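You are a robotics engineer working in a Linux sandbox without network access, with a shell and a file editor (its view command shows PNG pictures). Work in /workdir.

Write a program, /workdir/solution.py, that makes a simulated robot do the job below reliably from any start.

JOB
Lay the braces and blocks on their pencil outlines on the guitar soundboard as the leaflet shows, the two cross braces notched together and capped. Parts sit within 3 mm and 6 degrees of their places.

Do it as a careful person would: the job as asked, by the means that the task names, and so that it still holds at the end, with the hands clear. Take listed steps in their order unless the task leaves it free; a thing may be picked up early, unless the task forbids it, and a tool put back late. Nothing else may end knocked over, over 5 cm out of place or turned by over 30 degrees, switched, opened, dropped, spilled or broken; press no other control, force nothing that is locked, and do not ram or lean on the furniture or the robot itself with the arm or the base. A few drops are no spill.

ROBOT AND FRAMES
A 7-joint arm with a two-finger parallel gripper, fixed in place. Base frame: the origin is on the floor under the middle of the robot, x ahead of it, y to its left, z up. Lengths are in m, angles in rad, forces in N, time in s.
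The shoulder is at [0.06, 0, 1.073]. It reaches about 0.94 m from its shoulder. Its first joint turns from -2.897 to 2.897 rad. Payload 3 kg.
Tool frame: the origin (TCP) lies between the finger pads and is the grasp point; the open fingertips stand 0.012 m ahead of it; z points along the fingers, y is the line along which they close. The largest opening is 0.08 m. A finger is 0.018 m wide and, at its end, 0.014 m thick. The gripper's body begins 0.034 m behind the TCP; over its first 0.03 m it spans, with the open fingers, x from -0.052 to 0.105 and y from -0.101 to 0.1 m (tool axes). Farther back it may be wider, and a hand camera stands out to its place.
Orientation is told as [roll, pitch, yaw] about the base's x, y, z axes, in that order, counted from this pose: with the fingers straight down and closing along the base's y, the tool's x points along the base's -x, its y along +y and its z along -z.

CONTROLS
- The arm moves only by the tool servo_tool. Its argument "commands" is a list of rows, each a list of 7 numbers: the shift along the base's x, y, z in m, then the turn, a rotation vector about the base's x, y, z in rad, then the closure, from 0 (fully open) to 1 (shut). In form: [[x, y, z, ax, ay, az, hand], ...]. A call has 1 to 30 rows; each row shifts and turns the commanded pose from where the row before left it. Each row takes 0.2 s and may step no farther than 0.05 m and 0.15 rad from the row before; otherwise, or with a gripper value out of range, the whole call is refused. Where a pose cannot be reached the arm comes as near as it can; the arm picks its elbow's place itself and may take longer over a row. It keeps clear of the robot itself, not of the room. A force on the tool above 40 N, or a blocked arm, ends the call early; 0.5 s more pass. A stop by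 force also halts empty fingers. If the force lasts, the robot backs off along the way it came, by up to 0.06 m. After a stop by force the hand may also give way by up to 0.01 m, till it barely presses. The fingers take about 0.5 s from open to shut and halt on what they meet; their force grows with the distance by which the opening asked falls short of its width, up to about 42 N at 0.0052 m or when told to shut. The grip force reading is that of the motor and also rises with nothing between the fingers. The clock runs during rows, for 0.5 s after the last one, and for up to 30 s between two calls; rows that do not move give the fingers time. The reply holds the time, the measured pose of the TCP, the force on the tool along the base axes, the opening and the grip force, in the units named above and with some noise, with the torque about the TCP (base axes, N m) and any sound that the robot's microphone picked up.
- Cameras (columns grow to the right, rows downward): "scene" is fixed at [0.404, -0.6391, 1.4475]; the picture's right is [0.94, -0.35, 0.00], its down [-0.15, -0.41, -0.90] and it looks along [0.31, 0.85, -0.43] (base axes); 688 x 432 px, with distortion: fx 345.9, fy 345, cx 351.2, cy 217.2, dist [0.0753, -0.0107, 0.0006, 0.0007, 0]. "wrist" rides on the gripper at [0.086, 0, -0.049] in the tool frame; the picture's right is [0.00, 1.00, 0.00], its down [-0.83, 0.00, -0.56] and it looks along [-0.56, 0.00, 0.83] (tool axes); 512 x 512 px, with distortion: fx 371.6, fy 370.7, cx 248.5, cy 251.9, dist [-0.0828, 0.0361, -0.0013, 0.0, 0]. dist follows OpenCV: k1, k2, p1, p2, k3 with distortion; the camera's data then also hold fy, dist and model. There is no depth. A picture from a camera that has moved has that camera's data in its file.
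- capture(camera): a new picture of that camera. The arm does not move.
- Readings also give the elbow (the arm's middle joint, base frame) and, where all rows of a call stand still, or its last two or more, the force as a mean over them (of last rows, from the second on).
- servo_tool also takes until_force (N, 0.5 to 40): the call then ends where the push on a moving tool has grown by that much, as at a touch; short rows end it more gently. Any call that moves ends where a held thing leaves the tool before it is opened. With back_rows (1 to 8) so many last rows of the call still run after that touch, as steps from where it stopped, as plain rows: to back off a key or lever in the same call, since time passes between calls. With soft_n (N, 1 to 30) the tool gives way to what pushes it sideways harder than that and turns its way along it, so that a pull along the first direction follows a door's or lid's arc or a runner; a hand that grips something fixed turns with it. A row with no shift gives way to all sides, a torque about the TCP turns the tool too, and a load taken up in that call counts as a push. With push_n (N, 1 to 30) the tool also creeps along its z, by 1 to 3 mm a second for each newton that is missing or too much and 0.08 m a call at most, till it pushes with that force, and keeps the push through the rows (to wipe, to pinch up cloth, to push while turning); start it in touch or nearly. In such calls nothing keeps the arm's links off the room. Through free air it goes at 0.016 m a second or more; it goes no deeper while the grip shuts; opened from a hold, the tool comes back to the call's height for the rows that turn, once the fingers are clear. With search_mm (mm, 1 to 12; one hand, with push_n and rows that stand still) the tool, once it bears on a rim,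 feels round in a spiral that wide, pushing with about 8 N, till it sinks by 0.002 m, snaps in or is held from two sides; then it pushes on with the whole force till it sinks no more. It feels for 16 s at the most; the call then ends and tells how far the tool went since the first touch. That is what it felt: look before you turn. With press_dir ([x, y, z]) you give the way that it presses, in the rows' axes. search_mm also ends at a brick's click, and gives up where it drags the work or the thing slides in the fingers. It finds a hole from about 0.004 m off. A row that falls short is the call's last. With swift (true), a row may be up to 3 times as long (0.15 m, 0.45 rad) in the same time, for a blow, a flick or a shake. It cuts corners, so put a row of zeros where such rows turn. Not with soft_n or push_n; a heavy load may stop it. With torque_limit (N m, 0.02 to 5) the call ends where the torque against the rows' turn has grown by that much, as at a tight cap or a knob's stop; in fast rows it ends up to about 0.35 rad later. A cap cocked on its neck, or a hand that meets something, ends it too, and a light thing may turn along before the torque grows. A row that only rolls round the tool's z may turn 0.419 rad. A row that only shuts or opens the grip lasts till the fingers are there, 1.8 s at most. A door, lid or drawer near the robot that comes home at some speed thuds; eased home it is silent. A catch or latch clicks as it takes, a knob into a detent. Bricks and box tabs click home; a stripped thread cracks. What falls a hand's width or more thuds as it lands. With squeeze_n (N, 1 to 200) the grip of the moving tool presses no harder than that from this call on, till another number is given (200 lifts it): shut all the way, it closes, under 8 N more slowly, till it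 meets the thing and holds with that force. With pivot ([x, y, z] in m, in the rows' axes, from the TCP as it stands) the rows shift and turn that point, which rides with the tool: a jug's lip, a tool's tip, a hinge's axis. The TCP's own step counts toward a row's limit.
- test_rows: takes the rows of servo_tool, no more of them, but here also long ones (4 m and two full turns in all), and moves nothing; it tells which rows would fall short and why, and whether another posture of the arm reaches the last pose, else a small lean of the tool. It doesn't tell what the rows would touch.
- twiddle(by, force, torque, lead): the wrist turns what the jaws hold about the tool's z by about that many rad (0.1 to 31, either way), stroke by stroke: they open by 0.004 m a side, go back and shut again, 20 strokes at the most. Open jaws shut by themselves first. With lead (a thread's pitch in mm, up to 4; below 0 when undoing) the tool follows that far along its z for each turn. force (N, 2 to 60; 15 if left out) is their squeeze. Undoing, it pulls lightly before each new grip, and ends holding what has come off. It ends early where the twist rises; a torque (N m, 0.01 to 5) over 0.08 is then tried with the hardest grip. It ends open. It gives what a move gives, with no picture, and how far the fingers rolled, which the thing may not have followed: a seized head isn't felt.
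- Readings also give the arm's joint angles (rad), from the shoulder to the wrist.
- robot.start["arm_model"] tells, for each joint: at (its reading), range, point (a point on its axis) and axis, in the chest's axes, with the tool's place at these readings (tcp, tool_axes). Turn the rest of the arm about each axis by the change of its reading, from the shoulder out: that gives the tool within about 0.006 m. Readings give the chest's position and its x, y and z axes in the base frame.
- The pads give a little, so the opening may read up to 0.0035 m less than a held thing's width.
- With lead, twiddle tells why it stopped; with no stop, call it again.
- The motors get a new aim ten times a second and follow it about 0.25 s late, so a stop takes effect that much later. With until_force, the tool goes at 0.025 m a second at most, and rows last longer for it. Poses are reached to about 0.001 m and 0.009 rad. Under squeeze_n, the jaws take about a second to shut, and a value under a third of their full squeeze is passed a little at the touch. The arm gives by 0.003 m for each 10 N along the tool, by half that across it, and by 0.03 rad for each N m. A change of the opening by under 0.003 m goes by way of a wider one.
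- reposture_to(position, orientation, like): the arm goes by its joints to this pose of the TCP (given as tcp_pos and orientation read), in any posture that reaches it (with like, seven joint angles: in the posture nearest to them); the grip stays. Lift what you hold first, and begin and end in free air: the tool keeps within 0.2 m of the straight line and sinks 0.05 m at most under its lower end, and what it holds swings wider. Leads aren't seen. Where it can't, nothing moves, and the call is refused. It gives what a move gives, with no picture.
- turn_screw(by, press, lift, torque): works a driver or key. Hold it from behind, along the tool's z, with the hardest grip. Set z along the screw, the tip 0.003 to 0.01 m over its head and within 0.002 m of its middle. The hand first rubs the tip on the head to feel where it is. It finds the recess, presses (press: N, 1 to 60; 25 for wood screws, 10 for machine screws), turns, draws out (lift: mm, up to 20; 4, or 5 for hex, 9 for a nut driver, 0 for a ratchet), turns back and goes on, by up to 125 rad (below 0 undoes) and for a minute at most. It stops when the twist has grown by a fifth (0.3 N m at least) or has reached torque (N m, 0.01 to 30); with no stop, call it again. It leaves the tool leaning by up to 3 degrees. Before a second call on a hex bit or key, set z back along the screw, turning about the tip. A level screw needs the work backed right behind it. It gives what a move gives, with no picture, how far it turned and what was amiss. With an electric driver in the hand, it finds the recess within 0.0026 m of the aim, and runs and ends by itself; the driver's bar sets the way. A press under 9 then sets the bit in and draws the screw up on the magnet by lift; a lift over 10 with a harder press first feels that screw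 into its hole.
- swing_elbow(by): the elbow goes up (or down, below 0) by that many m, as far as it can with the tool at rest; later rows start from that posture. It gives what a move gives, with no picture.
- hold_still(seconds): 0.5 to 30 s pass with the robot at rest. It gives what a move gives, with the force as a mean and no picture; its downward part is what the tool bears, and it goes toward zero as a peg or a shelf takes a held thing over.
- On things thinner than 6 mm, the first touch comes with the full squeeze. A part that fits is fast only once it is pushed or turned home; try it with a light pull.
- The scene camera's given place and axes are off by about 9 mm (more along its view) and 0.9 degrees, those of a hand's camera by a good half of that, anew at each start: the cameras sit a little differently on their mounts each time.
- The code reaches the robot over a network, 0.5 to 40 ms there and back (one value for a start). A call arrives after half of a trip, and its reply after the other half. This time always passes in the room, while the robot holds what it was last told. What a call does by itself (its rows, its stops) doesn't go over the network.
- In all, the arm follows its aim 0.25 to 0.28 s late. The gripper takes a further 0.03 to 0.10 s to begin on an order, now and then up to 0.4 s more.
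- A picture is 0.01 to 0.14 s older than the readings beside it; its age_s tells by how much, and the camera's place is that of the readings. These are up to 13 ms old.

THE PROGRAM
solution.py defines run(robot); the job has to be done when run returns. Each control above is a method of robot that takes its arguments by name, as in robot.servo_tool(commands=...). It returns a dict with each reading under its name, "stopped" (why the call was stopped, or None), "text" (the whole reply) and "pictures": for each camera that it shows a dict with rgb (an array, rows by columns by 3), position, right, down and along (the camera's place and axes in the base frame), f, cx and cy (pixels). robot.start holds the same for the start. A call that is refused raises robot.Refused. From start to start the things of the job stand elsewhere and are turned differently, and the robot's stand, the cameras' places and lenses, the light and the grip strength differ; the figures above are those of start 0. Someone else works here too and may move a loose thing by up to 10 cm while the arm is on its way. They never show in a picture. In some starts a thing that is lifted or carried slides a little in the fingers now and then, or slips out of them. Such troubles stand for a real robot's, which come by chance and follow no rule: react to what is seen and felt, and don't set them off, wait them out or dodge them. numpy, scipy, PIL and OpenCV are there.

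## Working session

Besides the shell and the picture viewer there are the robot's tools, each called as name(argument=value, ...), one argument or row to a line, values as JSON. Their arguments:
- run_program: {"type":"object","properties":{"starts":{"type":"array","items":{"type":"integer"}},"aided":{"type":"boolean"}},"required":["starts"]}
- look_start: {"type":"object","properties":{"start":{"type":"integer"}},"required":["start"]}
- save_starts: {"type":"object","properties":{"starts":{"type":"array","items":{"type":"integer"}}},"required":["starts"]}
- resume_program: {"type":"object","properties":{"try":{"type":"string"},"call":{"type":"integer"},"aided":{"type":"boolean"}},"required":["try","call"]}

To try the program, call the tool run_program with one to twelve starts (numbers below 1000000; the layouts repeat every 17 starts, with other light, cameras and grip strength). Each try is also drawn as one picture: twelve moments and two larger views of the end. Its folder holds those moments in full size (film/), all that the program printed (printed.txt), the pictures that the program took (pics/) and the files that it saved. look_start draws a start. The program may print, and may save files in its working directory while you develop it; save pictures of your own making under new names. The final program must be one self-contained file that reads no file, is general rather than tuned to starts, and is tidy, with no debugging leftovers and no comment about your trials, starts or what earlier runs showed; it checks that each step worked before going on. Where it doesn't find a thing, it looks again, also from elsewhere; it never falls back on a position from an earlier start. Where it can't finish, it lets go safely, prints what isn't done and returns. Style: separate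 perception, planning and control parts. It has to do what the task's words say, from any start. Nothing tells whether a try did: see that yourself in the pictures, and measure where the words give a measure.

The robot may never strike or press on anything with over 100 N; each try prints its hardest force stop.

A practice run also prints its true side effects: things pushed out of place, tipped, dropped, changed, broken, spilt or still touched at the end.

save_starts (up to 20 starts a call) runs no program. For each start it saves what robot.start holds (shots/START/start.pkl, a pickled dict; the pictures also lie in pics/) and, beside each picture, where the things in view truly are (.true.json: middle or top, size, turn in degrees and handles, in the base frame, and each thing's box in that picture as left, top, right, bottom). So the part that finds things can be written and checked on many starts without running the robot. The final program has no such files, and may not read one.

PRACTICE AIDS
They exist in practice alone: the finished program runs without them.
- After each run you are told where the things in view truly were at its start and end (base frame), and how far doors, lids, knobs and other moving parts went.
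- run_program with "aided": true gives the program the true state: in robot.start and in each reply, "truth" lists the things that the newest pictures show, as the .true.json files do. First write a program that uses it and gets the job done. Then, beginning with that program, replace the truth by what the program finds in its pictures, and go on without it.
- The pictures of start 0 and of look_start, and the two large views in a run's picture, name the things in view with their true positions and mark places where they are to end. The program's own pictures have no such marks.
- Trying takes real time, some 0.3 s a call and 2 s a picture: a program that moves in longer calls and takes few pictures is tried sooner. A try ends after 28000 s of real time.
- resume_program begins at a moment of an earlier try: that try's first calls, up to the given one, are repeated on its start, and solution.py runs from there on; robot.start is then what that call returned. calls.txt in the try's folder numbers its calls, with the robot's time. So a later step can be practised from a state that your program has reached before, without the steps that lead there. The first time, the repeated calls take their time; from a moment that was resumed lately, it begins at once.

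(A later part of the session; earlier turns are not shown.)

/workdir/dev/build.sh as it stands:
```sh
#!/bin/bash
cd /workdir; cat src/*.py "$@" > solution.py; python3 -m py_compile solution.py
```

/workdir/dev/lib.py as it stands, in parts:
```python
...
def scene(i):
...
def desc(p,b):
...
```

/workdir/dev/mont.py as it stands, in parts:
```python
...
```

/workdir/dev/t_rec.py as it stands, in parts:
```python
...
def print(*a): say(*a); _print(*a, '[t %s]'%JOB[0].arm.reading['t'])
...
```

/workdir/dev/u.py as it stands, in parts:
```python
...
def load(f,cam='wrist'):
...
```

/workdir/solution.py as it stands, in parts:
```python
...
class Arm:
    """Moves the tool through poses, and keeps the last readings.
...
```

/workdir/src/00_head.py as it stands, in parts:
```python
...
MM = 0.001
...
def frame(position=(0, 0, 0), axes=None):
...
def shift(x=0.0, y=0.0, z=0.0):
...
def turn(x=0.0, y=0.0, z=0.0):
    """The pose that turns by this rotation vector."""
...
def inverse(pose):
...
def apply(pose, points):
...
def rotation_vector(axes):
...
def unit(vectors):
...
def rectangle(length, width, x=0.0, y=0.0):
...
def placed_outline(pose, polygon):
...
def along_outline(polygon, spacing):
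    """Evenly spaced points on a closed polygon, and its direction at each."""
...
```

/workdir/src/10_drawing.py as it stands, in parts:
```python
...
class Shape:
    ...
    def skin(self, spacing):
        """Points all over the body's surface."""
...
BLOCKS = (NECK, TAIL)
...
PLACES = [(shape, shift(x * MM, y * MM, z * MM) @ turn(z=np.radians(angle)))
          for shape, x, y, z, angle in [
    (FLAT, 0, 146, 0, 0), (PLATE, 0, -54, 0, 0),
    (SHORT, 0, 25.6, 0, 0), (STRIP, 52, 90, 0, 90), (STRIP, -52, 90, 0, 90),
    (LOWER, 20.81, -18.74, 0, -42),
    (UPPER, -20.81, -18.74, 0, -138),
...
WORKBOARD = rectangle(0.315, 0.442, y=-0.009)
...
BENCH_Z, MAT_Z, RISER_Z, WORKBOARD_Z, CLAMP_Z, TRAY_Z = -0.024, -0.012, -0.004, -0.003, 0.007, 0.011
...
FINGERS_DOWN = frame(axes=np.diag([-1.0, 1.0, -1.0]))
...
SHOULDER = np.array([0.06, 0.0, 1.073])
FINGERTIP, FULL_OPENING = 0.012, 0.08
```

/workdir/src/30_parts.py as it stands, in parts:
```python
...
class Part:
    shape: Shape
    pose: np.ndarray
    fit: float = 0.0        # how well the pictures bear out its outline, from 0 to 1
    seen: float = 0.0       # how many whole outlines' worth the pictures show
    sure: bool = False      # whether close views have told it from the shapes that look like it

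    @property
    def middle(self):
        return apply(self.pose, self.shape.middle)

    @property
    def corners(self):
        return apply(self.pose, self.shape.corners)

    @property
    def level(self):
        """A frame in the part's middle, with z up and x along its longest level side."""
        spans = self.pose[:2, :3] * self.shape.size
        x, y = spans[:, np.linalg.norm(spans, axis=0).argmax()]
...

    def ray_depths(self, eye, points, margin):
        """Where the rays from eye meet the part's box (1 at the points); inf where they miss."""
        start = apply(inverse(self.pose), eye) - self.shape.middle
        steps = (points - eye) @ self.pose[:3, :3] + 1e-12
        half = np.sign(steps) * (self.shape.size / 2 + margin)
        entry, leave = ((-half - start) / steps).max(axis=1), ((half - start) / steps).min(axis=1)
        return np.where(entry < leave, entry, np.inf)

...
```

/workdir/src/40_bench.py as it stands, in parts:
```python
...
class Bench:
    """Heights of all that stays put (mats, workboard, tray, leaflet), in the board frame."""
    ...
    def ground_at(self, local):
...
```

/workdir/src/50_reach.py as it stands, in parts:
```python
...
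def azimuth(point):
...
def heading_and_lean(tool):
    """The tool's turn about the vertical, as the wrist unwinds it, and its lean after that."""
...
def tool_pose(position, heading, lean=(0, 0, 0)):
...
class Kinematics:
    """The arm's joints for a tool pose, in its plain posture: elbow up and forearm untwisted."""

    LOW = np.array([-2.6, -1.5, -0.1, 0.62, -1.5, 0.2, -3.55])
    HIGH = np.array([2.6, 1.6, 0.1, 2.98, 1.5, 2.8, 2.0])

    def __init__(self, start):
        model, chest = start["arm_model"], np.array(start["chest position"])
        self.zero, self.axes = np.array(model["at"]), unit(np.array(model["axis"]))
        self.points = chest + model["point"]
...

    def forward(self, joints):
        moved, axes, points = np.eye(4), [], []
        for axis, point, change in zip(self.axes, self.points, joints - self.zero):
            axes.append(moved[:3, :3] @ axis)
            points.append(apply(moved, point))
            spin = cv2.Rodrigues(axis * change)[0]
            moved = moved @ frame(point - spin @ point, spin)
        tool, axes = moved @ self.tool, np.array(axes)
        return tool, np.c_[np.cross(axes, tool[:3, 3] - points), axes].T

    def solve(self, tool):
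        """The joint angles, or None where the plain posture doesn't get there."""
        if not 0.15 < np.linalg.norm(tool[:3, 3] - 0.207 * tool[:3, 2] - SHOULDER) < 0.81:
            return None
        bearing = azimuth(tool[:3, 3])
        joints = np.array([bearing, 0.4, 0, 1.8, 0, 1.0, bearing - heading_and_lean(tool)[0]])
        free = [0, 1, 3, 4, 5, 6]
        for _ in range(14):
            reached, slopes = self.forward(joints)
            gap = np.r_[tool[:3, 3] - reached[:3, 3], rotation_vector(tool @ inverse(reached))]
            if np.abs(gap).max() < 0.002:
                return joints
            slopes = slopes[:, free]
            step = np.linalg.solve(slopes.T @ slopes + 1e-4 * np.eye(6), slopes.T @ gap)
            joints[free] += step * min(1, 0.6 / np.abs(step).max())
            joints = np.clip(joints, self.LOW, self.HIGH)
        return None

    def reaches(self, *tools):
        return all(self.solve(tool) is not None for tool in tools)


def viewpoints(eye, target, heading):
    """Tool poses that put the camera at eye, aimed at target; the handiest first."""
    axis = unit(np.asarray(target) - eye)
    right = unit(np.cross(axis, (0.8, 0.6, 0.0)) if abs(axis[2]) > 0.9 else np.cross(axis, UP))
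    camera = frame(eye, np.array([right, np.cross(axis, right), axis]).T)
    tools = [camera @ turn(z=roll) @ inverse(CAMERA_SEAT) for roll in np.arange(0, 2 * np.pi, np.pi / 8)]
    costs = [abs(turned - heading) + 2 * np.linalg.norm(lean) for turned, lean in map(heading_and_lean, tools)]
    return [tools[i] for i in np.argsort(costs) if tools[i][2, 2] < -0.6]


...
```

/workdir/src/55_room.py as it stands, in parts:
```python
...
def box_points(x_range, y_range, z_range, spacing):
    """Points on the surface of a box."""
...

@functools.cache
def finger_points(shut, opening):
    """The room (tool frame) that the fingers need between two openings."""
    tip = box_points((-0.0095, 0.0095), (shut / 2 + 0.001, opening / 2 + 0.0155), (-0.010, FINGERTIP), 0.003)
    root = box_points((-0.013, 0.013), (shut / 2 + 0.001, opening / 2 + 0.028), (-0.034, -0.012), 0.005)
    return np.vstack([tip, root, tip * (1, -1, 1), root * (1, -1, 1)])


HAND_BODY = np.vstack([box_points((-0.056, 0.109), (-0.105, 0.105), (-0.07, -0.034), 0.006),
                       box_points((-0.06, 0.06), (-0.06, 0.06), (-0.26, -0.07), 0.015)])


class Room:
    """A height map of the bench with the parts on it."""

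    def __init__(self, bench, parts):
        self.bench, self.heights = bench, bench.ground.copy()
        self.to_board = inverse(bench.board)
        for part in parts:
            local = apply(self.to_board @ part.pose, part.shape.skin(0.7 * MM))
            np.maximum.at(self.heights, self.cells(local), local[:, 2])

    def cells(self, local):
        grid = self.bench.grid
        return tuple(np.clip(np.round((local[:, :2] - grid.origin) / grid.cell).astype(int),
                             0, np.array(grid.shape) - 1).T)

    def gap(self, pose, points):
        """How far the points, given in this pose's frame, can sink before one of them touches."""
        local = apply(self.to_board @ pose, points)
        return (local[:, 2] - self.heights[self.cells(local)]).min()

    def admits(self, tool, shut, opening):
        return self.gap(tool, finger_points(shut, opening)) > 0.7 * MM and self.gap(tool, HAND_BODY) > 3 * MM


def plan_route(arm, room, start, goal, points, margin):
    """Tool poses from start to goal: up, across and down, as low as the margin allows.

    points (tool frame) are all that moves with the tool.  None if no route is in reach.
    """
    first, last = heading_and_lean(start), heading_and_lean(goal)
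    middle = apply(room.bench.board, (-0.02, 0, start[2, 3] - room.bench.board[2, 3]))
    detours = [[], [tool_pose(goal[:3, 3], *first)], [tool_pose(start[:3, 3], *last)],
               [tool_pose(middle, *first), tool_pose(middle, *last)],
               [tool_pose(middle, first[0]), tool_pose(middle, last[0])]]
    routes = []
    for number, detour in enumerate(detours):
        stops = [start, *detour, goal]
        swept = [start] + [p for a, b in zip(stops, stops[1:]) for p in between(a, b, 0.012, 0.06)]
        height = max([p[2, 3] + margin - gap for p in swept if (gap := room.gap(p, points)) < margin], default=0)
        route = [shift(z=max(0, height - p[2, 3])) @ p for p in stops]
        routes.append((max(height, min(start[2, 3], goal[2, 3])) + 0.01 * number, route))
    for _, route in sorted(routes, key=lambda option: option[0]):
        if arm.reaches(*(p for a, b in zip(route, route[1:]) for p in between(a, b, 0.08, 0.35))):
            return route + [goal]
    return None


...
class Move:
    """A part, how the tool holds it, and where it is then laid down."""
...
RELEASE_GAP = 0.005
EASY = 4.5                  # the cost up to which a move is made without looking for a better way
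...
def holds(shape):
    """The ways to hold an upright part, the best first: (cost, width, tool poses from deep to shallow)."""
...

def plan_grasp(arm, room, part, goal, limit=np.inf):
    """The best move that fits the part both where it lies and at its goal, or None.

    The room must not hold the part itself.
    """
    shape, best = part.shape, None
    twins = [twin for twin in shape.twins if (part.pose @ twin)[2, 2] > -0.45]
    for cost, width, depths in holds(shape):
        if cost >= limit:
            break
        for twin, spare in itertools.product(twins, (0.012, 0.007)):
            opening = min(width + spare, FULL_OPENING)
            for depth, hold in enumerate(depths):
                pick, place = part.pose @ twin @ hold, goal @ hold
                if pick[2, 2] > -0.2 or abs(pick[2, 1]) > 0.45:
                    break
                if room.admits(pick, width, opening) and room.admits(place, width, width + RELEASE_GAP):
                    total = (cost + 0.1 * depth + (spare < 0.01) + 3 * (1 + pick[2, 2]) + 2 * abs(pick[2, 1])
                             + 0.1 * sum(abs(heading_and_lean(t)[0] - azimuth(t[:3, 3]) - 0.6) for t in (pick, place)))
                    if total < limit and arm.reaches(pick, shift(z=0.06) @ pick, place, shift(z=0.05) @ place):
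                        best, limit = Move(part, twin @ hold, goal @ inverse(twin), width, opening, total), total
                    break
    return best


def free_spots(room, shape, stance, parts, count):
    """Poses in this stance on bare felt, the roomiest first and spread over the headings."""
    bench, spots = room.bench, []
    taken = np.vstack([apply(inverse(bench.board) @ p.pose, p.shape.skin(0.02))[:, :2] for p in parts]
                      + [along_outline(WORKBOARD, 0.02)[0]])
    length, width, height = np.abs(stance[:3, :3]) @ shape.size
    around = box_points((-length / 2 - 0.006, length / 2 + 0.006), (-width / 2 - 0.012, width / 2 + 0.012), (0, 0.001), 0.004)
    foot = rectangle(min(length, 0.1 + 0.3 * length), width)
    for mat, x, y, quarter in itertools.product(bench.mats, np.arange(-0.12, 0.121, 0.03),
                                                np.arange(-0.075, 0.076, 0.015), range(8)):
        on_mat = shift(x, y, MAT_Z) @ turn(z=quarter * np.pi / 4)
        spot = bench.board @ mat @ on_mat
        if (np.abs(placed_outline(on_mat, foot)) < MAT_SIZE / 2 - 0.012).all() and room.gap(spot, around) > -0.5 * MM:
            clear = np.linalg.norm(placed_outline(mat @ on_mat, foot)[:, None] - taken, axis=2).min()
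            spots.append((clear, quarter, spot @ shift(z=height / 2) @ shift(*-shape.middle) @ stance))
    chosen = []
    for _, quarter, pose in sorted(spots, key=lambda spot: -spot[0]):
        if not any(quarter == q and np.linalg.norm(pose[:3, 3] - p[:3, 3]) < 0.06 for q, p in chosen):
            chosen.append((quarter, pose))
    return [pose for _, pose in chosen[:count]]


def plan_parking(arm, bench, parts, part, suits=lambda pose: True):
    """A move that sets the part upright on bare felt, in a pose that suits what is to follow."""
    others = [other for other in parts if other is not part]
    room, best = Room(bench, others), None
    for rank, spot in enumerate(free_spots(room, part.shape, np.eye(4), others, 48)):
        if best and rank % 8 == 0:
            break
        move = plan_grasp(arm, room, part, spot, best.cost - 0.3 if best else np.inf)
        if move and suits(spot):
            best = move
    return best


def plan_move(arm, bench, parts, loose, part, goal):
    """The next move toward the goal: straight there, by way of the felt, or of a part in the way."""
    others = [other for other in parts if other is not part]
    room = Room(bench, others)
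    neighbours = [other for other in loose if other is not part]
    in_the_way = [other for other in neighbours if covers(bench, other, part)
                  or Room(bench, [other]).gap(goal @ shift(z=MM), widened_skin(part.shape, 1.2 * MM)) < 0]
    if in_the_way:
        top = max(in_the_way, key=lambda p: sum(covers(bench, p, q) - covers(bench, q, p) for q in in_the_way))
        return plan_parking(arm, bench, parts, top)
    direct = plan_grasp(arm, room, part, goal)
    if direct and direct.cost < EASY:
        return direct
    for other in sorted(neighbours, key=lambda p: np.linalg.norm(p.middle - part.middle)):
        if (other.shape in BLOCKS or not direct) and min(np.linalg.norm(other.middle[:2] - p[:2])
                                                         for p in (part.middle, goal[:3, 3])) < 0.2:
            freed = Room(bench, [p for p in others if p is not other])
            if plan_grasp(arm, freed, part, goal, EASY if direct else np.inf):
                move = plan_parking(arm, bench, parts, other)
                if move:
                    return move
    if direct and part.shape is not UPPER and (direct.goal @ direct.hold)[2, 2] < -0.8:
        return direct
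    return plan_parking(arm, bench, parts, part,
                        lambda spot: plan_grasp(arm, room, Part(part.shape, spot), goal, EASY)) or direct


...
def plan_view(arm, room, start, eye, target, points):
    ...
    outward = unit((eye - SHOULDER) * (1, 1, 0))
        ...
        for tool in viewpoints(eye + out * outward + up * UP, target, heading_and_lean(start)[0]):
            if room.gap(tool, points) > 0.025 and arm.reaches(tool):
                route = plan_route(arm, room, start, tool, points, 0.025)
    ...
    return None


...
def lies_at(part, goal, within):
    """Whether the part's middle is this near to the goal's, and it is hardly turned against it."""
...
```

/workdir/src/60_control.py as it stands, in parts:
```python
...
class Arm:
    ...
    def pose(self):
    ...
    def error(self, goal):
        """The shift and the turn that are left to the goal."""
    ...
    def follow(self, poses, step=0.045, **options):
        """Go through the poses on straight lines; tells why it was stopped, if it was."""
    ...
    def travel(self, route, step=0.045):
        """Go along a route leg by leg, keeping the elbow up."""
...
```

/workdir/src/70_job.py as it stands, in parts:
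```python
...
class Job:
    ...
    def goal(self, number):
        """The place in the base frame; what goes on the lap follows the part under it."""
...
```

View /tmp/z.png

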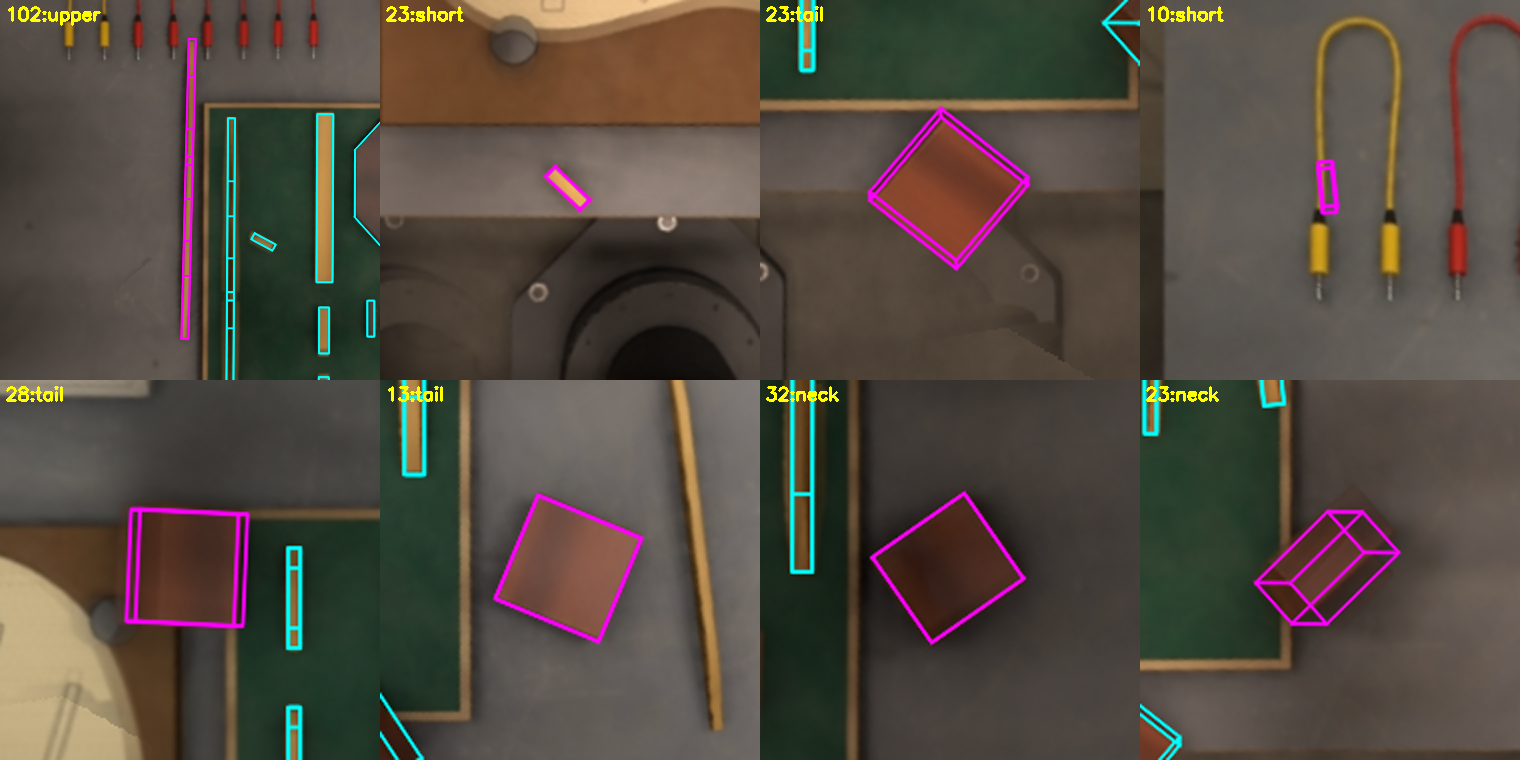

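```bash
cd /workdir && cat > dev/why.py <<'EOF'
exec(open('dev/lib.py').read())
import collections
for a in sys.argv[1:]:
    i,n=a.split(':'); i=int(i); kin,b,parts=scene(i)
    p=[p for p in parts if p.shape.name.startswith(n)][0]; print('==',i,desc(p,b),'base',p.middle.round(3))
    room=Room(b,[q for q in parts if q is not p]); spots=free_spots(room,p.shape,np.eye(4),[q for q in parts if q is not p],48); print('spots',len(spots))
    k=0;c=collections.Counter()
    for cost,width,depths in holds(p.shape):
        for ti,twin in enumerate(p.shape.twins):
            if (p.pose@twin)[2,2]<=-0.45: continue
            for d,hold in enumerate(depths):
                pick=p.pose@twin@hold
                if pick[2,2]>-0.2 or abs(pick[2,1])>0.45: c['dir']+=1; break
                f=room.gap(pick,finger_points(width,width+0.007)); h=room.gap(pick,HAND_BODY)
                if f<=0.0007: c['fing']+=1; continue
                if h<=0.003: c['hand']+=1; continue
                flat=Room(Bench(b.board),[]); goal=b.board@shift(0,-0.1,0)
                pl=flat.admits(goal@hold,width,width+0.005)
                j=kin.solve(pick); c['ok' if j is not None and pl else 'reach' if pl else 'place']+=1
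                if pl and k<6: k+=1; print('  cost %.1f w %.0f'%(cost,width*1e3),ti,(hold[:3,3]*1e3).round(0),'lean pick %.0f place %.0f'%(np.degrees(np.arccos(-pick[2,2])),np.degrees(np.arccos(-hold[2,2]))),j)
    print(c)
print(pickle.load(open('shots/0/start.pkl','rb'))['arm_model'])
EOF
timeout 500 python3 dev/why.py 102:upper 23:short 23:tail 28:tail 13:tail 32:neck
```

```text
== 102 upper cross brace [ 85.5 449.9 -16.5] up [ 0. -0.  1.] base [0.2   0.749 0.748]
spots 2
  cost 6.7 w 7 0 [-100.    0.   14.] lean pick 0 place 0 None
  cost 6.7 w 7 0 [-100.    0.   15.] lean pick 0 place 0 None
  cost 6.7 w 7 0 [-100.    0.   17.] lean pick 0 place 0 None
  cost 6.7 w 7 0 [-100.    0.   18.] lean pick 0 place 0 None
  cost 6.7 w 7 0 [-100.    0.   19.] lean pick 0 place 0 None
  cost 6.7 w 7 0 [-100.    0.   20.] lean pick 0 place 0 None
Counter({'fing': 1439, 'reach': 200, 'hand': 66})
== 23 short soundhole block [-189.6  116.7  -19.5] up [-0. -0.  1.] base [0.296 0.105 0.745]
spots 48
  cost 0.0 w 7 0 [ 0.  0. 13.] lean pick 0 place 0 None
  cost 0.0 w 7 0 [ 0.  0. 14.] lean pick 0 place 0 None
  cost 0.0 w 7 0 [ 0.  0. 16.] lean pick 0 place 0 None
  cost 0.0 w 7 0 [ 0.  0. 17.] lean pick 0 place 0 None
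  cost 0.0 w 7 0 [ 0.  0. 18.] lean pick 0 place 0 None
  cost 0.0 w 7 1 [ 0.  0. 13.] lean pick 0 place 0 None
Counter({'reach': 160, 'hand': 74, 'fing': 40, 'ok': 6})
== 23 tail block [-201.8 -357.9  -15.1] up [-0.17  0.96 -0.21] base [ 0.283 -0.37   0.749]
spots 26
Counter({'fing': 1060, 'dir': 780})
== 28 tail block [ 137.7 -233.     3.9] up [-0.28  0.96  0.02] base [0.684 0.337 0.768]
spots 30
Counter({'fing': 996, 'dir': 784, 'hand': 44})
== 13 tail block [ -85.7 -501.7  -16. ] up [-0.  1.  0.] base [ 0.716 -0.011  0.748]
spots 28
Counter({'fing': 1040, 'dir': 784})
== 32 neck block [ -38.5 -497.5  -10. ] up [0. 1. 0.] base [ 0.783 -0.009  0.754]
spots 28
Counter({'fing': 480, 'dir': 392, 'hand': 40})
{'at': [0.20769, -0.13806, -0.32812, 2.46126, -0.06109, 0.81193, -0.0754], 'range': [[-2.86234, 2.86234], [-1.72788, 1.72788], [-2.86234, 2.86234], [0.10472, 3.03687], [-2.86234, 2.86234], [-0.57596, 3.12414], [-3.64774, 2.07694]], 'point': [[0.06, 0.0, 0.0], [0.06, 0.0, 0.0], [0.0175, -0.009, 0.313], [0.0986, -0.019, 0.3237], [0.4326, -0.0493, 0.1193], [0.4326, -0.0493, 0.1193], [0.5204, -0.0559, 0.0123]], 'axis': [[0.0, 0.0, 1.0], [-0.2062, 0.9785, 0.0], [-0.1346, -0.0284, 0.9905], [0.117, 0.9921, 0.0443], [0.7236, -0.0546, -0.688], [0.0752, 0.9972, 0.0], [0.0002, 0.0, -1.0]], 'slides': [False, False, False, False, False, False, False], 'tcp': [0.5204, -0.0559, -0.0877], 'tool_axes': [[-1.0, -0.0001, -0.0002], [-0.0001, 1.0, 0.0], [0.0002, 0.0, -1.0]]}
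```

```bash
cd /workdir && python3 - <<'EOF'
p='src/55_room.py'; s=open(p).read()
a=s.index("@functools.cache\ndef holds"); b=s.index("def plan_grasp")
s=s[:a]+'''@functools.cache
def holds(shape):
    """The ways to hold an upright part, the best first: (cost, width, tool poses from deep to shallow)."""
    options = []
    for quarter in range(4):
        span, width = np.roll(shape.size[:2], quarter)
        if width > 0.06:
            continue
        facing = turn(z=quarter * np.pi / 2)
        for cost, tools in block_holds(shape, span, quarter % 2) if shape in BLOCKS else bar_holds(shape, facing):
            tools = [facing @ tool @ FINGERS_DOWN for tool in tools]
            options.append((cost + quarter % 2 * (0.5 if shape in BLOCKS else 3), width,
                            [t for t in tools if apply(inverse(t), shape.corners)[:, 2].min() > -0.03]))
    return sorted(options, key=lambda option: option[0])


def block_holds(shape, span, by_its_ends):
    """Near the top at any lean; for a block that lies flat, also toward the face that is up."""
    for lean in np.radians(np.arange(-75, 76, 5)):
        for offset in np.arange(0, span / 2 + 0.004, 0.002) if by_its_ends and abs(lean) > 0.6 else [0]:
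            yield (6 * abs(lean) + offset / 0.015,
                   [shift(np.sign(lean) * offset, 0, shape.size[2] - depth) @ turn(y=lean)
                    for depth in (0.011, 0.007, 0.003, 0.016, 0.022)])


def bar_holds(shape, facing):
    """With the fingertips down beside the bar; a grip on its top edge alone is the last resort."""
    x, y, z = apply(inverse(facing), shape.skin(0.001)).T
    for offset in np.arange(-0.14, 0.141, 0.01):
        if abs(offset) < max(x.max() - 0.012, MM):
            top = min(z[(np.abs(x - offset) < 0.005) & (side * y > y.max() - 0.2 * MM)].max(initial=0) for side in (1, -1))
            for lean in np.radians((0, -10, 10, -20, 20, -30, -40)):
                for extra, tips in ((0, np.arange(max(MM, 0.2 * top - 0.5 * MM), top - 2.4 * MM, 1.2 * MM)),
                                    (EASY, [top - 2 * MM] if top > 3 * MM else [])):
                    yield (6 * abs(lean) + abs(offset) / 0.015 + extra,
                           [shift(offset, 0, tip + 0.0095 * abs(np.sin(lean))) @ turn(y=lean) @ shift(z=FINGERTIP)
                            for tip in tips])


'''+s[b:]
a=s.index("def free_spots"); b=s.index("def plan_parking")
s=s[:a]+'''def free_spots(room, shape, stance, parts, count):
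    """Poses in this stance on bare felt, else on the soundboard: the roomiest first, at many headings."""
    bench, spots = room.bench, []
    taken = np.vstack([apply(inverse(bench.board) @ p.pose, p.shape.skin(0.02))[:, :2] for p in parts]
                      + [along_outline(WORKBOARD, 0.02)[0]])
    length, width, height = np.abs(stance[:3, :3]) @ shape.size
    around = box_points((-length / 2 - 0.006, length / 2 + 0.006), (-width / 2 - 0.012, width / 2 + 0.012), (0, 0.001), 0.004)
    foot = rectangle(min(length, 0.1 + 0.3 * length) + 0.02, width + 0.02)
    surfaces = [(mat @ shift(z=MAT_Z), 0) for mat in bench.mats] + [(shift(y=-0.11), 1)]
    for (surface, rank), x, y, eighth in itertools.product(surfaces, np.arange(-0.12, 0.121, 0.03),
                                                          np.arange(-0.075, 0.076, 0.015), range(8)):
        spot = surface @ shift(x, y) @ turn(z=eighth * np.pi / 4)
        corners = placed_outline(spot, foot)
        if np.allclose(bench.ground_at(corners), spot[2, 3]) and room.gap(bench.board @ spot, around) > -0.5 * MM:
            clear = np.linalg.norm(corners[:, None] - taken, axis=2).min()
            spots.append((rank - clear, eighth, bench.board @ spot @ shift(z=height / 2) @ shift(*-shape.middle) @ stance))
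    chosen = []
    for _, eighth, pose in sorted(spots, key=lambda spot: spot[0]):
        if not any(eighth == e and np.linalg.norm(pose[:3, 3] - p[:3, 3]) < 0.06 for e, p in chosen):
            chosen.append((eighth, pose))
    return [pose for _, pose in chosen[:count]]


'''+s[b:]
open(p,'w').write(s)
EOF
cat > dev/pg.py <<'EOF'
exec(open('dev/lib.py').read())
for i in map(int,sys.argv[1:]):
    kin,b,parts=scene(i); laid=[]
    for shape,place in PLACES:
        goal=b.board@place
        for k in range(4):
            c=[p for p in parts if p.shape is shape and p not in laid]
            if not c: break
            p=min(c,key=lambda p:np.linalg.norm(p.middle-goal[:3,3])); t=time.time()
            g=plan_move(kin,b,parts,[q for q in parts if q not in laid],p,goal)
            direct=g and g.part is p and lies_at(Part(shape,g.goal),goal,0.001)
            if not direct or g.cost>2.5: print(i,shape.name,'None '+desc(p,b) if not g else '%s %s hold %s lean %.0f/%.0f w %.0f cost %.1f'%('DIRECT' if direct else 'park '+g.part.shape.name,(apply(inverse(b.board),g.goal[:3,3])*1e3).round(),(g.hold[:3,3]*1e3).round(1),*(np.degrees(np.arccos(np.clip(-(q@g.hold)[2,2],-1,1))) for q in (g.part.pose,g.goal)),g.width*1e3,g.cost),'%.1fs'%(time.time()-t),flush=True)
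            if not g: p.pose=goal; laid.append(p); break
            g.part.pose=g.goal
            if direct: laid.append(p); break
EOF
(timeout 570 python3 dev/pg.py 17 1 102 103 21 5 23 24 8 > /tmp/a.txt 2>&1 &  timeout 570 python3 dev/pg.py 109 10 28 12 13 14 32 16 > /tmp/b.txt 2>&1; wait); cat /tmp/a.txt /tmp/b.txt
```

```text
17 short soundhole block DIRECT [ 0. 26.  0.] hold [-0.  -0.  13.3] lean 0/0 w 24 cost 3.2 0.3s
17 long tone bar DIRECT [ -17. -148.    0.] hold [24.1 -0.  16.4] lean 15/20 w 6 cost 3.8 1.7s
1 finger brace DIRECT [-98. -47.   0.] hold [-14.1   0.   20.8] lean 20/20 w 6 cost 3.5 0.6s
102 upper cross brace park upper cross brace [-24. 411. -12.] hold [-0.  0. 25.] lean 0/0 w 7 cost 4.8 3.3s
102 finger brace park tail block [ 96. 411. -12.] hold [ 0.  0. 45.] lean 0/0 w 16 cost 0.2 3.9s
103 long tone bar park neck block [ 62. 411. -12.] hold [ 0.  0. 45.] lean 0/0 w 28 cost 0.2 3.7s
103 finger brace DIRECT [-98. -46.   0.] hold [-4.1  0.  20.8] lean 20/20 w 6 cost 2.8 0.7s
21 short soundhole block DIRECT [ 0. 26.  0.] hold [-0.  -0.  13.3] lean 0/0 w 24 cost 3.1 0.3s
21 finger brace DIRECT [-98. -46.   0.] hold [-14.1   0.   20.8] lean 20/20 w 6 cost 3.5 0.8s
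5 upper cross brace DIRECT [-21. -19.   0.] hold [37.9 -0.  18.9] lean 10/10 w 7 cost 4.3 3.0s
5 long tone bar DIRECT [  11. -115.    0.] hold [-60.    0.   13.9] lean 0/0 w 6 cost 4.4 1.9s
5 finger brace DIRECT [-98. -46.   0.] hold [-14.1   0.   20.8] lean 20/20 w 6 cost 3.5 0.7s
23 short soundhole block DIRECT [ 0. 26.  0.] hold [ 4.1  0.  21.5] lean 20/20 w 7 cost 6.9 2.1s
23 tail block park tail block [-109.  441.   44.] hold [-0. 10.  3.] lean 29/50 w 56 cost 8.7 17.9s
24 long tone bar None long tone bar [-191.  -348.8  -21. ] up [-0. -1.  0.] 2.3s
109 long tone bar park neck block [-125.  408.  -12.] hold [ 0.  0. 45.] lean 0/0 w 28 cost 0.3 6.4s
109 long tone bar DIRECT [ -17. -148.    0.] hold [-94.1   0.   15.5] lean 20/20 w 6 cost 8.7 1.9s
109 finger brace park tail block [  92. -428.  -12.] hold [ 0.  0. 45.] lean 0/0 w 16 cost 0.1 4.6s
10 short soundhole block None short soundhole block [270.9 564.7 -14.5] up [ 0.37 -0.08  0.93] 22.3s
28 short soundhole block DIRECT [ 0. 26.  0.] hold [-0.  -0.  13.3] lean 0/0 w 24 cost 3.1 0.2s
28 tail block park tail block [ -90. -427.   16.] hold [-17.   6.  28.] lean 9/65 w 56 cost 8.1 56.5s
12 wide flat brace DIRECT [  0. 146.   0.] hold [-30.   0.  13.] lean 0/0 w 16 cost 3.2 0.4s
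13 tail block park tail block [ 58. 486.  16.] hold [17.  8. 28.] lean 20/70 w 56 cost 8.8 57.9s
32 finger brace park tail block [ 53. 405. -12.] hold [ 0.  0. 45.] lean 0/0 w 16 cost 0.1 3.1s
32 neck block park neck block [ -88. -397.   44.] hold [-0. 14.  7.] lean 15/75 w 52 cost 9.7 109.3s
16 long tone bar None long tone bar [ -40.1 -254.8   -7.1] up [ 0.05 -0.   -1.  ] 1.0s
```

```bash
cd /workdir && cat > dev/t_near.py <<'EOF'
def run(robot):
    arm=Arm(robot); k=arm.kinematics
    np.set_printoptions(suppress=True,precision=3,linewidth=160)
    arm.travel([shift(z=0.1)@arm.aim, tool_pose((0.42,0.15,0.9),0.4)])
    for head in (0.4,1.9,-1.1):
      for r,z in ((0.32,0.84),(0.28,0.82),(0.26,0.81),(0.26,0.78),(0.24,0.78),(0.24,0.82),(0.22,0.78),(0.34,0.85)):
        g=tool_pose((0.06+r*np.cos(0.42),r*np.sin(0.42),z),head)
        st=arm.follow([g],0.02); e=arm.error(g)
        print(head,r,z,st,e[0]*1e3,np.degrees(e[1]).round(1),np.array(arm.reading['joint angles']).round(2),k.solve(g) is not None)
EOF
dev/build.sh dev/t_near.py
```

```text
(no output)
```

run_program(
  starts=[6],
)

```text
start 6: the program ran to its end; ended at 38 s after 26 calls; force stops 0; side effects: none; picture: runs/012_start6/film.png
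truly, at the start (base frame, m): rosewood bridge plate middle [0.563, 0.263, 0.762], turned -97.0 degrees; wide flat brace middle [0.554, 0.31, 0.762], turned -7.0 degrees; soundhole strip middle [0.423, 0.326, 0.763], turned -7.0 degrees; soundhole strip middle [0.353, 0.334, 0.763], turned -7.0 degrees; short soundhole block middle [0.295, 0.105, 0.744], turned -134.0 degrees; lower cross brace middle [0.571, 0.454, 0.748], turned 162.0 degrees; upper cross brace middle [0.506, 0.391, 0.759], turned 180.0 degrees; rosewood lap cap middle [0.429, 0.279, 0.762], turned -7.0 degrees; thick upper bar middle [0.551, -0.447, 0.76], turned -174.0 degrees; long tone bar middle [0.542, -0.395, 0.758], turned 0.0 degrees; long tone bar middle [0.498, -0.35, 0.758], turned -3.0 degrees; neck block middle [0.373, -0.483, 0.776], turned -138.0 degrees; tail block middle [0.283, -0.37, 0.749], turned 0.0 degrees; finger brace middle [0.607, -0.299, 0.757], turned 0.0 degrees; finger brace middle [0.527, -0.299, 0.757], turned 0.0 degrees; finger brace middle [0.447, -0.299, 0.757], turned 0.0 degrees
truly, at the end (base frame, m): rosewood bridge plate middle [0.563, 0.263, 0.762], turned -97.0 degrees; wide flat brace middle [0.554, 0.31, 0.762], turned -7.0 degrees; short soundhole block middle [0.295, 0.105, 0.744], turned -134.0 degrees; lower cross brace middle [0.571, 0.454, 0.748], turned 162.0 degrees; upper cross brace middle [0.506, 0.391, 0.759], turned 180.0 degrees; thick upper bar middle [0.551, -0.447, 0.76], turned -174.0 degrees; long tone bar middle [0.542, -0.395, 0.758], turned 0.0 degrees; long tone bar middle [0.498, -0.35, 0.758], turned -3.0 degrees; neck block middle [0.373, -0.483, 0.776], turned -138.0 degrees; tail block middle [0.283, -0.37, 0.749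], turned 0.0 degrees; finger brace middle [0.607, -0.299, 0.757], turned 0.0 degrees; finger brace middle [0.527, -0.299, 0.757], turned 0.0 degrees; finger brace middle [0.447, -0.299, 0.757], turned 0.0 degrees; finger brace middle [0.367, -0.299, 0.757], turned 0.0 degrees; guitar soundboard middle [0.485, -0.02, 0.753], turned -90.0 degrees; cross brace board middle [0.487, 0.34, 0.75], turned -97.0 degrees
0.27  0.02] True
0.4 0.28 0.82 None [0.265 0.073 0.4  ] [-0.2  0.1  0.2] [-0.8  -0.61  1.64  2.96  1.38  0.62 -0.87] False
0.4 0.26 0.81 None [-0.197  0.418  0.3  ] [-0.2  0.1  0.2] [-0.79 -0.57  1.68  3.    1.45  0.58 -0.92] False
0.4 0.26 0.78 None [0.103 0.218 0.1  ] [-0.1 -0.  -0.2] [-1.02 -0.62  1.94  2.93  1.64  0.58 -1.06] False
0.4 0.24 0.78 None [-0.359  0.263 -0.4  ] [-0.2  0.1 -0.3] [-0.96 -0.59  1.93  2.98  1.69  0.55 -1.08] False
0.4 0.24 0.82 None [ 0.141  0.863 18.1  ] [ 0.   0.  -0.1] [-0.74 -0.64  1.72  3.03  1.57  0.64 -0.96] False
0.4 0.22 0.78 None [-0.92  -0.693  0.5  ] [ 0.1  0.2 -0.1] [-0.84 -0.65  1.91  3.03  1.77  0.62 -1.07] False
0.4 0.34 0.85 None [-1.95  -1.061  0.8  ] [ 0.2 -0.1 -0.1] [-0.9  -0.72  1.59  2.8   1.22  0.78 -0.8 ] True
1.9 0.32 0.84 None [-0.812 -0.617  0.1  ] [0.1 0.2 0.1] [-0.83 -0.44  1.52  2.89  1.04  0.51 -2.19] True
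1.9 0.28 0.82 None [-0.335 -0.327 -0.4  ] [-0.   0.4  0.3] [-0.78 -0.36  1.56  2.98  1.17  0.39 -2.26] False
1.9 0.26 0.81 None [-0.097  0.418 -0.5  ] [-0.1  0.3  0.3] [-0.8  -0.3   1.62  3.02  1.26  0.32 -2.31] False
1.9 0.26 0.78 None [0.103 0.318 0.3  ] [ 0.3 -0.  -0.2] [-1.21 -0.42  2.08  2.93  1.56  0.36 -2.56] False
1.9 0.24 0.78 None [ 0.641 -0.537  0.1  ] [ 0.1 -0.1 -0.3] [-1.17 -0.38  2.07  2.97  1.63  0.33 -2.6 ] False
1.9 0.24 0.82 None [-0.359 -0.537 17.1  ] [0.1 0.  0.2] [-0.74 -0.63  1.71  3.03  1.56  0.62 -2.44] False
1.9 0.22 0.78 None [-0.12   0.107 -0.3  ] [0.1 0.1 0.1] [-0.88 -0.59  1.92  3.03  1.75  0.56 -2.58] False
1.9 0.34 0.85 None [-1.05   0.539  0.7  ] [ 0.1 -0.1  0.2] [-0.9  -0.67  1.58  2.81  1.18  0.74 -2.28] True
-1.1 0.32 0.84 None [ 0.888 -0.717 -0.9  ] [-0.1 -0.1 -0.2] [-0.83 -0.99  1.61  2.84  1.42  1.01  0.61] True
-1.1 0.28 0.82 None [ 0.165 -0.727 -1.   ] [ 0.   0.  -0.4] [-0.75 -0.96  1.67  2.94  1.53  0.95  0.58] False
-1.1 0.26 0.81 None [ 0.603 -0.082 -0.7  ] [ 0.   0.  -0.4] [-0.71 -0.95  1.71  2.99  1.61  0.94  0.57] False
-1.1 0.26 0.78 None [-0.397 -0.282 -1.4  ] [0.1 0.1 0.1] [-0.84 -0.95  1.88  2.94  1.74  0.91  0.5 ] False
-1.1 0.24 0.78 None [ 0.141 -0.537 -0.7  ] [0.  0.  0.1] [-0.78 -0.92  1.88  3.    1.78  0.89  0.5 ] False
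-1.1 0.24 0.82 None [-0.459 -0.037 17.6  ] [ 0.1 -0.1  0.1] [-0.74 -0.64  1.72  3.03  1.57  0.63  0.55] False
-1.1 0.22 0.78 None [ 0.38  -0.693  0.6  ] [-0.   0.3  0.1] [-0.87 -0.6   1.92  3.03  1.77  0.57  0.42] False
-1.1 0.34 0.85 None [ 0.65   1.039 -0.4  ] [0.1 0.1 0. ] [-0.88 -0.68  1.57  2.81  1.19  0.74  0.72] True
```

```bash
cd /workdir && python3 - <<'EOF'
p='src/50_reach.py'; s=open(p).read()
a=s.index("    def forward"); b=s.index("def viewpoints")
s=s[:a]+'''    def forward(self, joints):
        """The tool's pose, and each joint's axis and a point on it."""
        moved, axes, points = np.eye(4), [], []
        for axis, point, change in zip(self.axes, self.points, joints - self.zero):
            axes.append(moved[:3, :3] @ axis)
            points.append(apply(moved, point))
            spin = cv2.Rodrigues(axis * change)[0]
            moved = moved @ frame(point - spin @ point, spin)
        return moved @ self.tool, np.array(axes), np.array(points)

    def forearm(self, tool):
        """Points along the forearm and through the wrist; None where the arm doesn't get there."""
        wrist, bearing = tool[:3, 3] - 0.207 * tool[:3, 2], azimuth(tool[:3, 3])
        distance, twisted = np.linalg.norm(wrist - SHOULDER), heading_and_lean(tool)[0] - bearing
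        if 0.252 < distance < 0.33 and tool[2, 2] < -0.97 and -1.2 < twisted < 2.7:
            return wrist[None]          # so near, the arm folds with its elbow out to the side
        if not 0.15 < distance < 0.81:
            return None
        joints, free = np.array([bearing, 0.4, 0, 1.8, 0, 1.0, -twisted]), [0, 1, 3, 4, 5, 6]
        for _ in range(14):
            reached, axes, points = self.forward(joints)
            gap = np.r_[tool[:3, 3] - reached[:3, 3], rotation_vector(tool @ inverse(reached))]
            if np.abs(gap).max() < 0.002:
                return np.vstack([np.linspace(points[3], points[5], 6), points[5] + np.outer((-0.07, 0.07), axes[5])])
            slopes = np.c_[np.cross(axes, reached[:3, 3] - points), axes].T[:, free]
            step = np.linalg.solve(slopes.T @ slopes + 1e-4 * np.eye(6), slopes.T @ gap)
            joints[free] += step * min(1, 0.6 / np.abs(step).max())
            joints = np.clip(joints, self.LOW, self.HIGH)
        return None


'''+s[b:]
s=s.replace('''"""The arm's joints for a tool pose, in its plain posture: elbow up and forearm untwisted."""''','''"""Where the arm is for a tool pose, in its plain posture with the elbow up."""''')
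open(p,'w').write(s)

p='src/55_room.py'; s=open(p).read()
s=s.replace('''                       box_points((-0.06, 0.06), (-0.06, 0.06), (-0.26, -0.07), 0.015)])
''','''                       box_points((-0.06, 0.06), (-0.06, 0.06), (-0.26, -0.07), 0.015)])
ARM_GIRTH = 0.075 * unit(box_points((-1, 1), (-1, 1), (-1, 0), 0.45) - (0, 0, 0.01))
''')
s=s.replace('''and self.gap(tool, HAND_BODY) > 3 * MM

''','''and self.gap(tool, HAND_BODY) > 3 * MM

    def reached(self, arm, *tools):
        """Whether the arm gets to all these poses with its forearm clear."""
        return all((forearm := arm.forearm(tool)) is not None
                   and self.gap(np.eye(4), (forearm[:, None] + ARM_GIRTH).reshape(-1, 3)) > 0 for tool in tools)

''')
s=s.replace("if arm.reaches(*(p for a, b in zip(route","if room.reached(arm, *(p for a, b in zip(route")
s=s.replace("> 0.025 and arm.reaches(tool):","> 0.025 and room.reached(arm, tool):")
a=s.index("def plan_grasp"); b=s.index("def free_spots")
s=s[:a]+'''class Grasps:
    """The ways in which the hand can take one part where it lies; the room must not hold that part."""

    def __init__(self, arm, room, part):
        self.arm, self.room, self.part = arm, room, part
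        self.twins = [twin for twin in part.shape.twins if (part.pose @ twin)[2, 2] > -0.45]
        self.picks = functools.cache(self.picks)

    def picks(self, number):
        """(cost, twin, hold, opening) of those holds of one kind that fit the part where it lies."""
        cost, width, depths = holds(self.part.shape)[number]
        picks = []
        for twin, (depth, hold) in itertools.product(self.twins, enumerate(depths)):
            pick = self.part.pose @ twin @ hold
            if pick[2, 2] < -0.5 and abs(pick[2, 1]) < 0.45:
                spare = next((s for s in (0.012, 0.007) if self.room.admits(pick, width, width + s)), None)
                if spare:
                    picks.append((cost + 0.1 * depth + (spare < 0.01) + 3 * (1 + pick[2, 2]) + 2 * abs(pick[2, 1])
                                  + wrist_strain(pick), twin, hold, width + spare))
        return sorted(picks, key=lambda pick: pick[0])

    def move_to(self, goal, limit=np.inf):
        """The best move that also fits the part at this goal, or None."""
        best = None
        for number, (least, width, _) in enumerate(holds(self.part.shape)):
            if least >= limit:
                break
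            for cost, twin, hold, opening in self.picks(number):
                pick, place = self.part.pose @ twin @ hold, goal @ hold
                cost += wrist_strain(place)
                if (cost < limit and self.room.admits(place, width, width + RELEASE_GAP)
                        and self.room.reached(self.arm, pick, place, shift(z=0.06) @ pick, shift(z=0.05) @ place)):
                    best, limit = Move(self.part, twin @ hold, goal @ inverse(twin), width, opening, cost), cost
        return best


def wrist_strain(tool):
    return 0.1 * abs(heading_and_lean(tool)[0] - azimuth(tool[:3, 3]) - 0.6)


def plan_grasp(arm, room, part, goal, limit=np.inf):
    return Grasps(arm, room, part).move_to(goal, limit)


'''+s[b:]
a=s.index("def plan_parking"); b=s.index("def plan_move")
s=s[:a]+'''def tipped(shape, angle):
    """The part's pose when it is tipped about a long edge of its foot."""
    edge = shift(y=-np.sign(angle) * shape.size[1] / 2)
    return edge @ turn(x=angle) @ inverse(edge)


def plan_parking(arm, room, parts, part, suits=lambda pose: True, lying=False):
    """A move that sets the part down on a free spot, in a pose that suits what is to follow.

    It is set upright, or as it lies now.  A block may be let go a little short of upright.
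    """
    shape, grasps, best = part.shape, Grasps(arm, room, part), None
    leans = [0] if shape not in BLOCKS or part.upright else [0, 0.13, -0.13]
    for rank, spot in enumerate(free_spots(room, shape, np.eye(4), [p for p in parts if p is not part], 64)):
        if best and rank % 16 == 0:
            break
        for lean in leans:
            handicap = 0.3 + 6 * abs(lean)
            move = grasps.move_to(spot @ tipped(shape, lean), best.cost - handicap if best else np.inf)
            if move and suits(spot):
                best = replace(move, cost=move.cost + handicap - 0.3)
    return best


'''+s[b:]
s=s.replace("return plan_parking(arm, bench, parts, top)","return plan_parking(arm, Room(bench, [p for p in parts if p is not top]), parts, top)")
s=s.replace("move = plan_parking(arm, bench, parts, other)","move = plan_parking(arm, Room(bench, [p for p in parts if p is not other]), parts, other)")
s=s.replace("return plan_parking(arm, bench, parts, part,","return plan_parking(arm, room, parts, part,")
s=s.replace("np.radians(np.arange(-75, 76, 5))","np.radians(np.arange(-60, 61, 2.5))")
open(p,'w').write(s)
p='src/30_parts.py'; s=open(p).read()
s=s.replace('''    def ray_depths''','''    @property
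    def upright(self):
        return any((self.pose @ twin)[2, 2] > 0.85 for twin in self.shape.twins)

    def ray_depths''')
open(p,'w').write(s)
EOF
(timeout 570 python3 dev/pg.py 17 1 102 103 21 5 23 24 8 > /tmp/a.txt 2>&1 &  timeout 570 python3 dev/pg.py 109 28 12 13 14 32  > /tmp/b.txt 2>&1; wait); cat /tmp/a.txt /tmp/b.txt
```

```text
17 short soundhole block DIRECT [ 0. 26.  0.] hold [-0.  -0.  13.3] lean 0/0 w 24 cost 3.2 0.3s
17 long tone bar DIRECT [ -17. -148.    0.] hold [14.1 -0.  22.4] lean 15/20 w 6 cost 3.6 2.7s
1 finger brace DIRECT [-98. -47.   0.] hold [-14.1   0.   20.8] lean 20/20 w 6 cost 3.5 0.6s
102 upper cross brace park upper cross brace [-24. 411. -12.] hold [-0.  0. 25.] lean 0/0 w 7 cost 4.8 1.4s
102 finger brace park tail block [ 96. 411. -12.] hold [ 0.  0. 45.] lean 0/0 w 16 cost 0.2 3.3s
103 long tone bar park neck block [ 62. 411. -12.] hold [ 0.  0. 45.] lean 0/0 w 28 cost 0.2 4.1s
103 finger brace DIRECT [-98. -46.   0.] hold [-4.1  0.  20.8] lean 20/20 w 6 cost 2.8 0.8s
21 short soundhole block DIRECT [ 0. 26.  0.] hold [-0.  -0.  13.3] lean 0/0 w 24 cost 3.1 0.3s
21 finger brace DIRECT [-98. -46.   0.] hold [-14.1   0.   20.8] lean 20/20 w 6 cost 3.5 0.7s
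5 upper cross brace DIRECT [-21. -19.   0.] hold [27.9 -0.  20.4] lean 10/10 w 7 cost 3.7 6.5s
5 long tone bar DIRECT [  11. -115.    0.] hold [-60.    0.   13.9] lean 0/0 w 6 cost 4.4 2.5s
5 finger brace DIRECT [-98. -46.   0.] hold [-14.1   0.   20.8] lean 20/20 w 6 cost 3.5 0.9s
23 tail block park tail block [-109.  441.   44.] hold [-0. 10.  3.] lean 29/50 w 56 cost 8.7 6.0s
24 long tone bar None long tone bar [-191.  -348.8  -21. ] up [-0. -1.  0.] 1.3s
109 long tone bar park neck block [-125.  408.  -12.] hold [ 0.  0. 45.] lean 0/0 w 28 cost 0.3 6.7s
109 long tone bar DIRECT [ -17. -148.    0.] hold [-94.1   0.   15.5] lean 20/20 w 6 cost 8.7 1.7s
109 finger brace park tail block [  92. -428.  -12.] hold [ 0.  0. 45.] lean 0/0 w 16 cost 0.1 5.2s
28 short soundhole block DIRECT [ 0. 26.  0.] hold [-0.  -0.  13.3] lean 0/0 w 24 cost 3.1 0.3s
28 tail block park tail block [ -90. -424.   17.] hold [-17.  10.  28.] lean 21/45 w 56 cost 8.0 13.8s
12 wide flat brace DIRECT [  0. 146.   0.] hold [-30.   0.  13.] lean 0/0 w 16 cost 3.2 0.5s
13 tail block park tail block [ 11. 478.  17.] hold [25.  8. 28.] lean 43/40 w 56 cost 8.0 13.3s
32 finger brace park tail block [ 53. 405. -12.] hold [ 0.  0. 45.] lean 0/0 w 16 cost 0.1 3.2s
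32 neck block None neck block [ -38.5 -497.5  -10. ] up [0. 1. 0.] 73.6s
```

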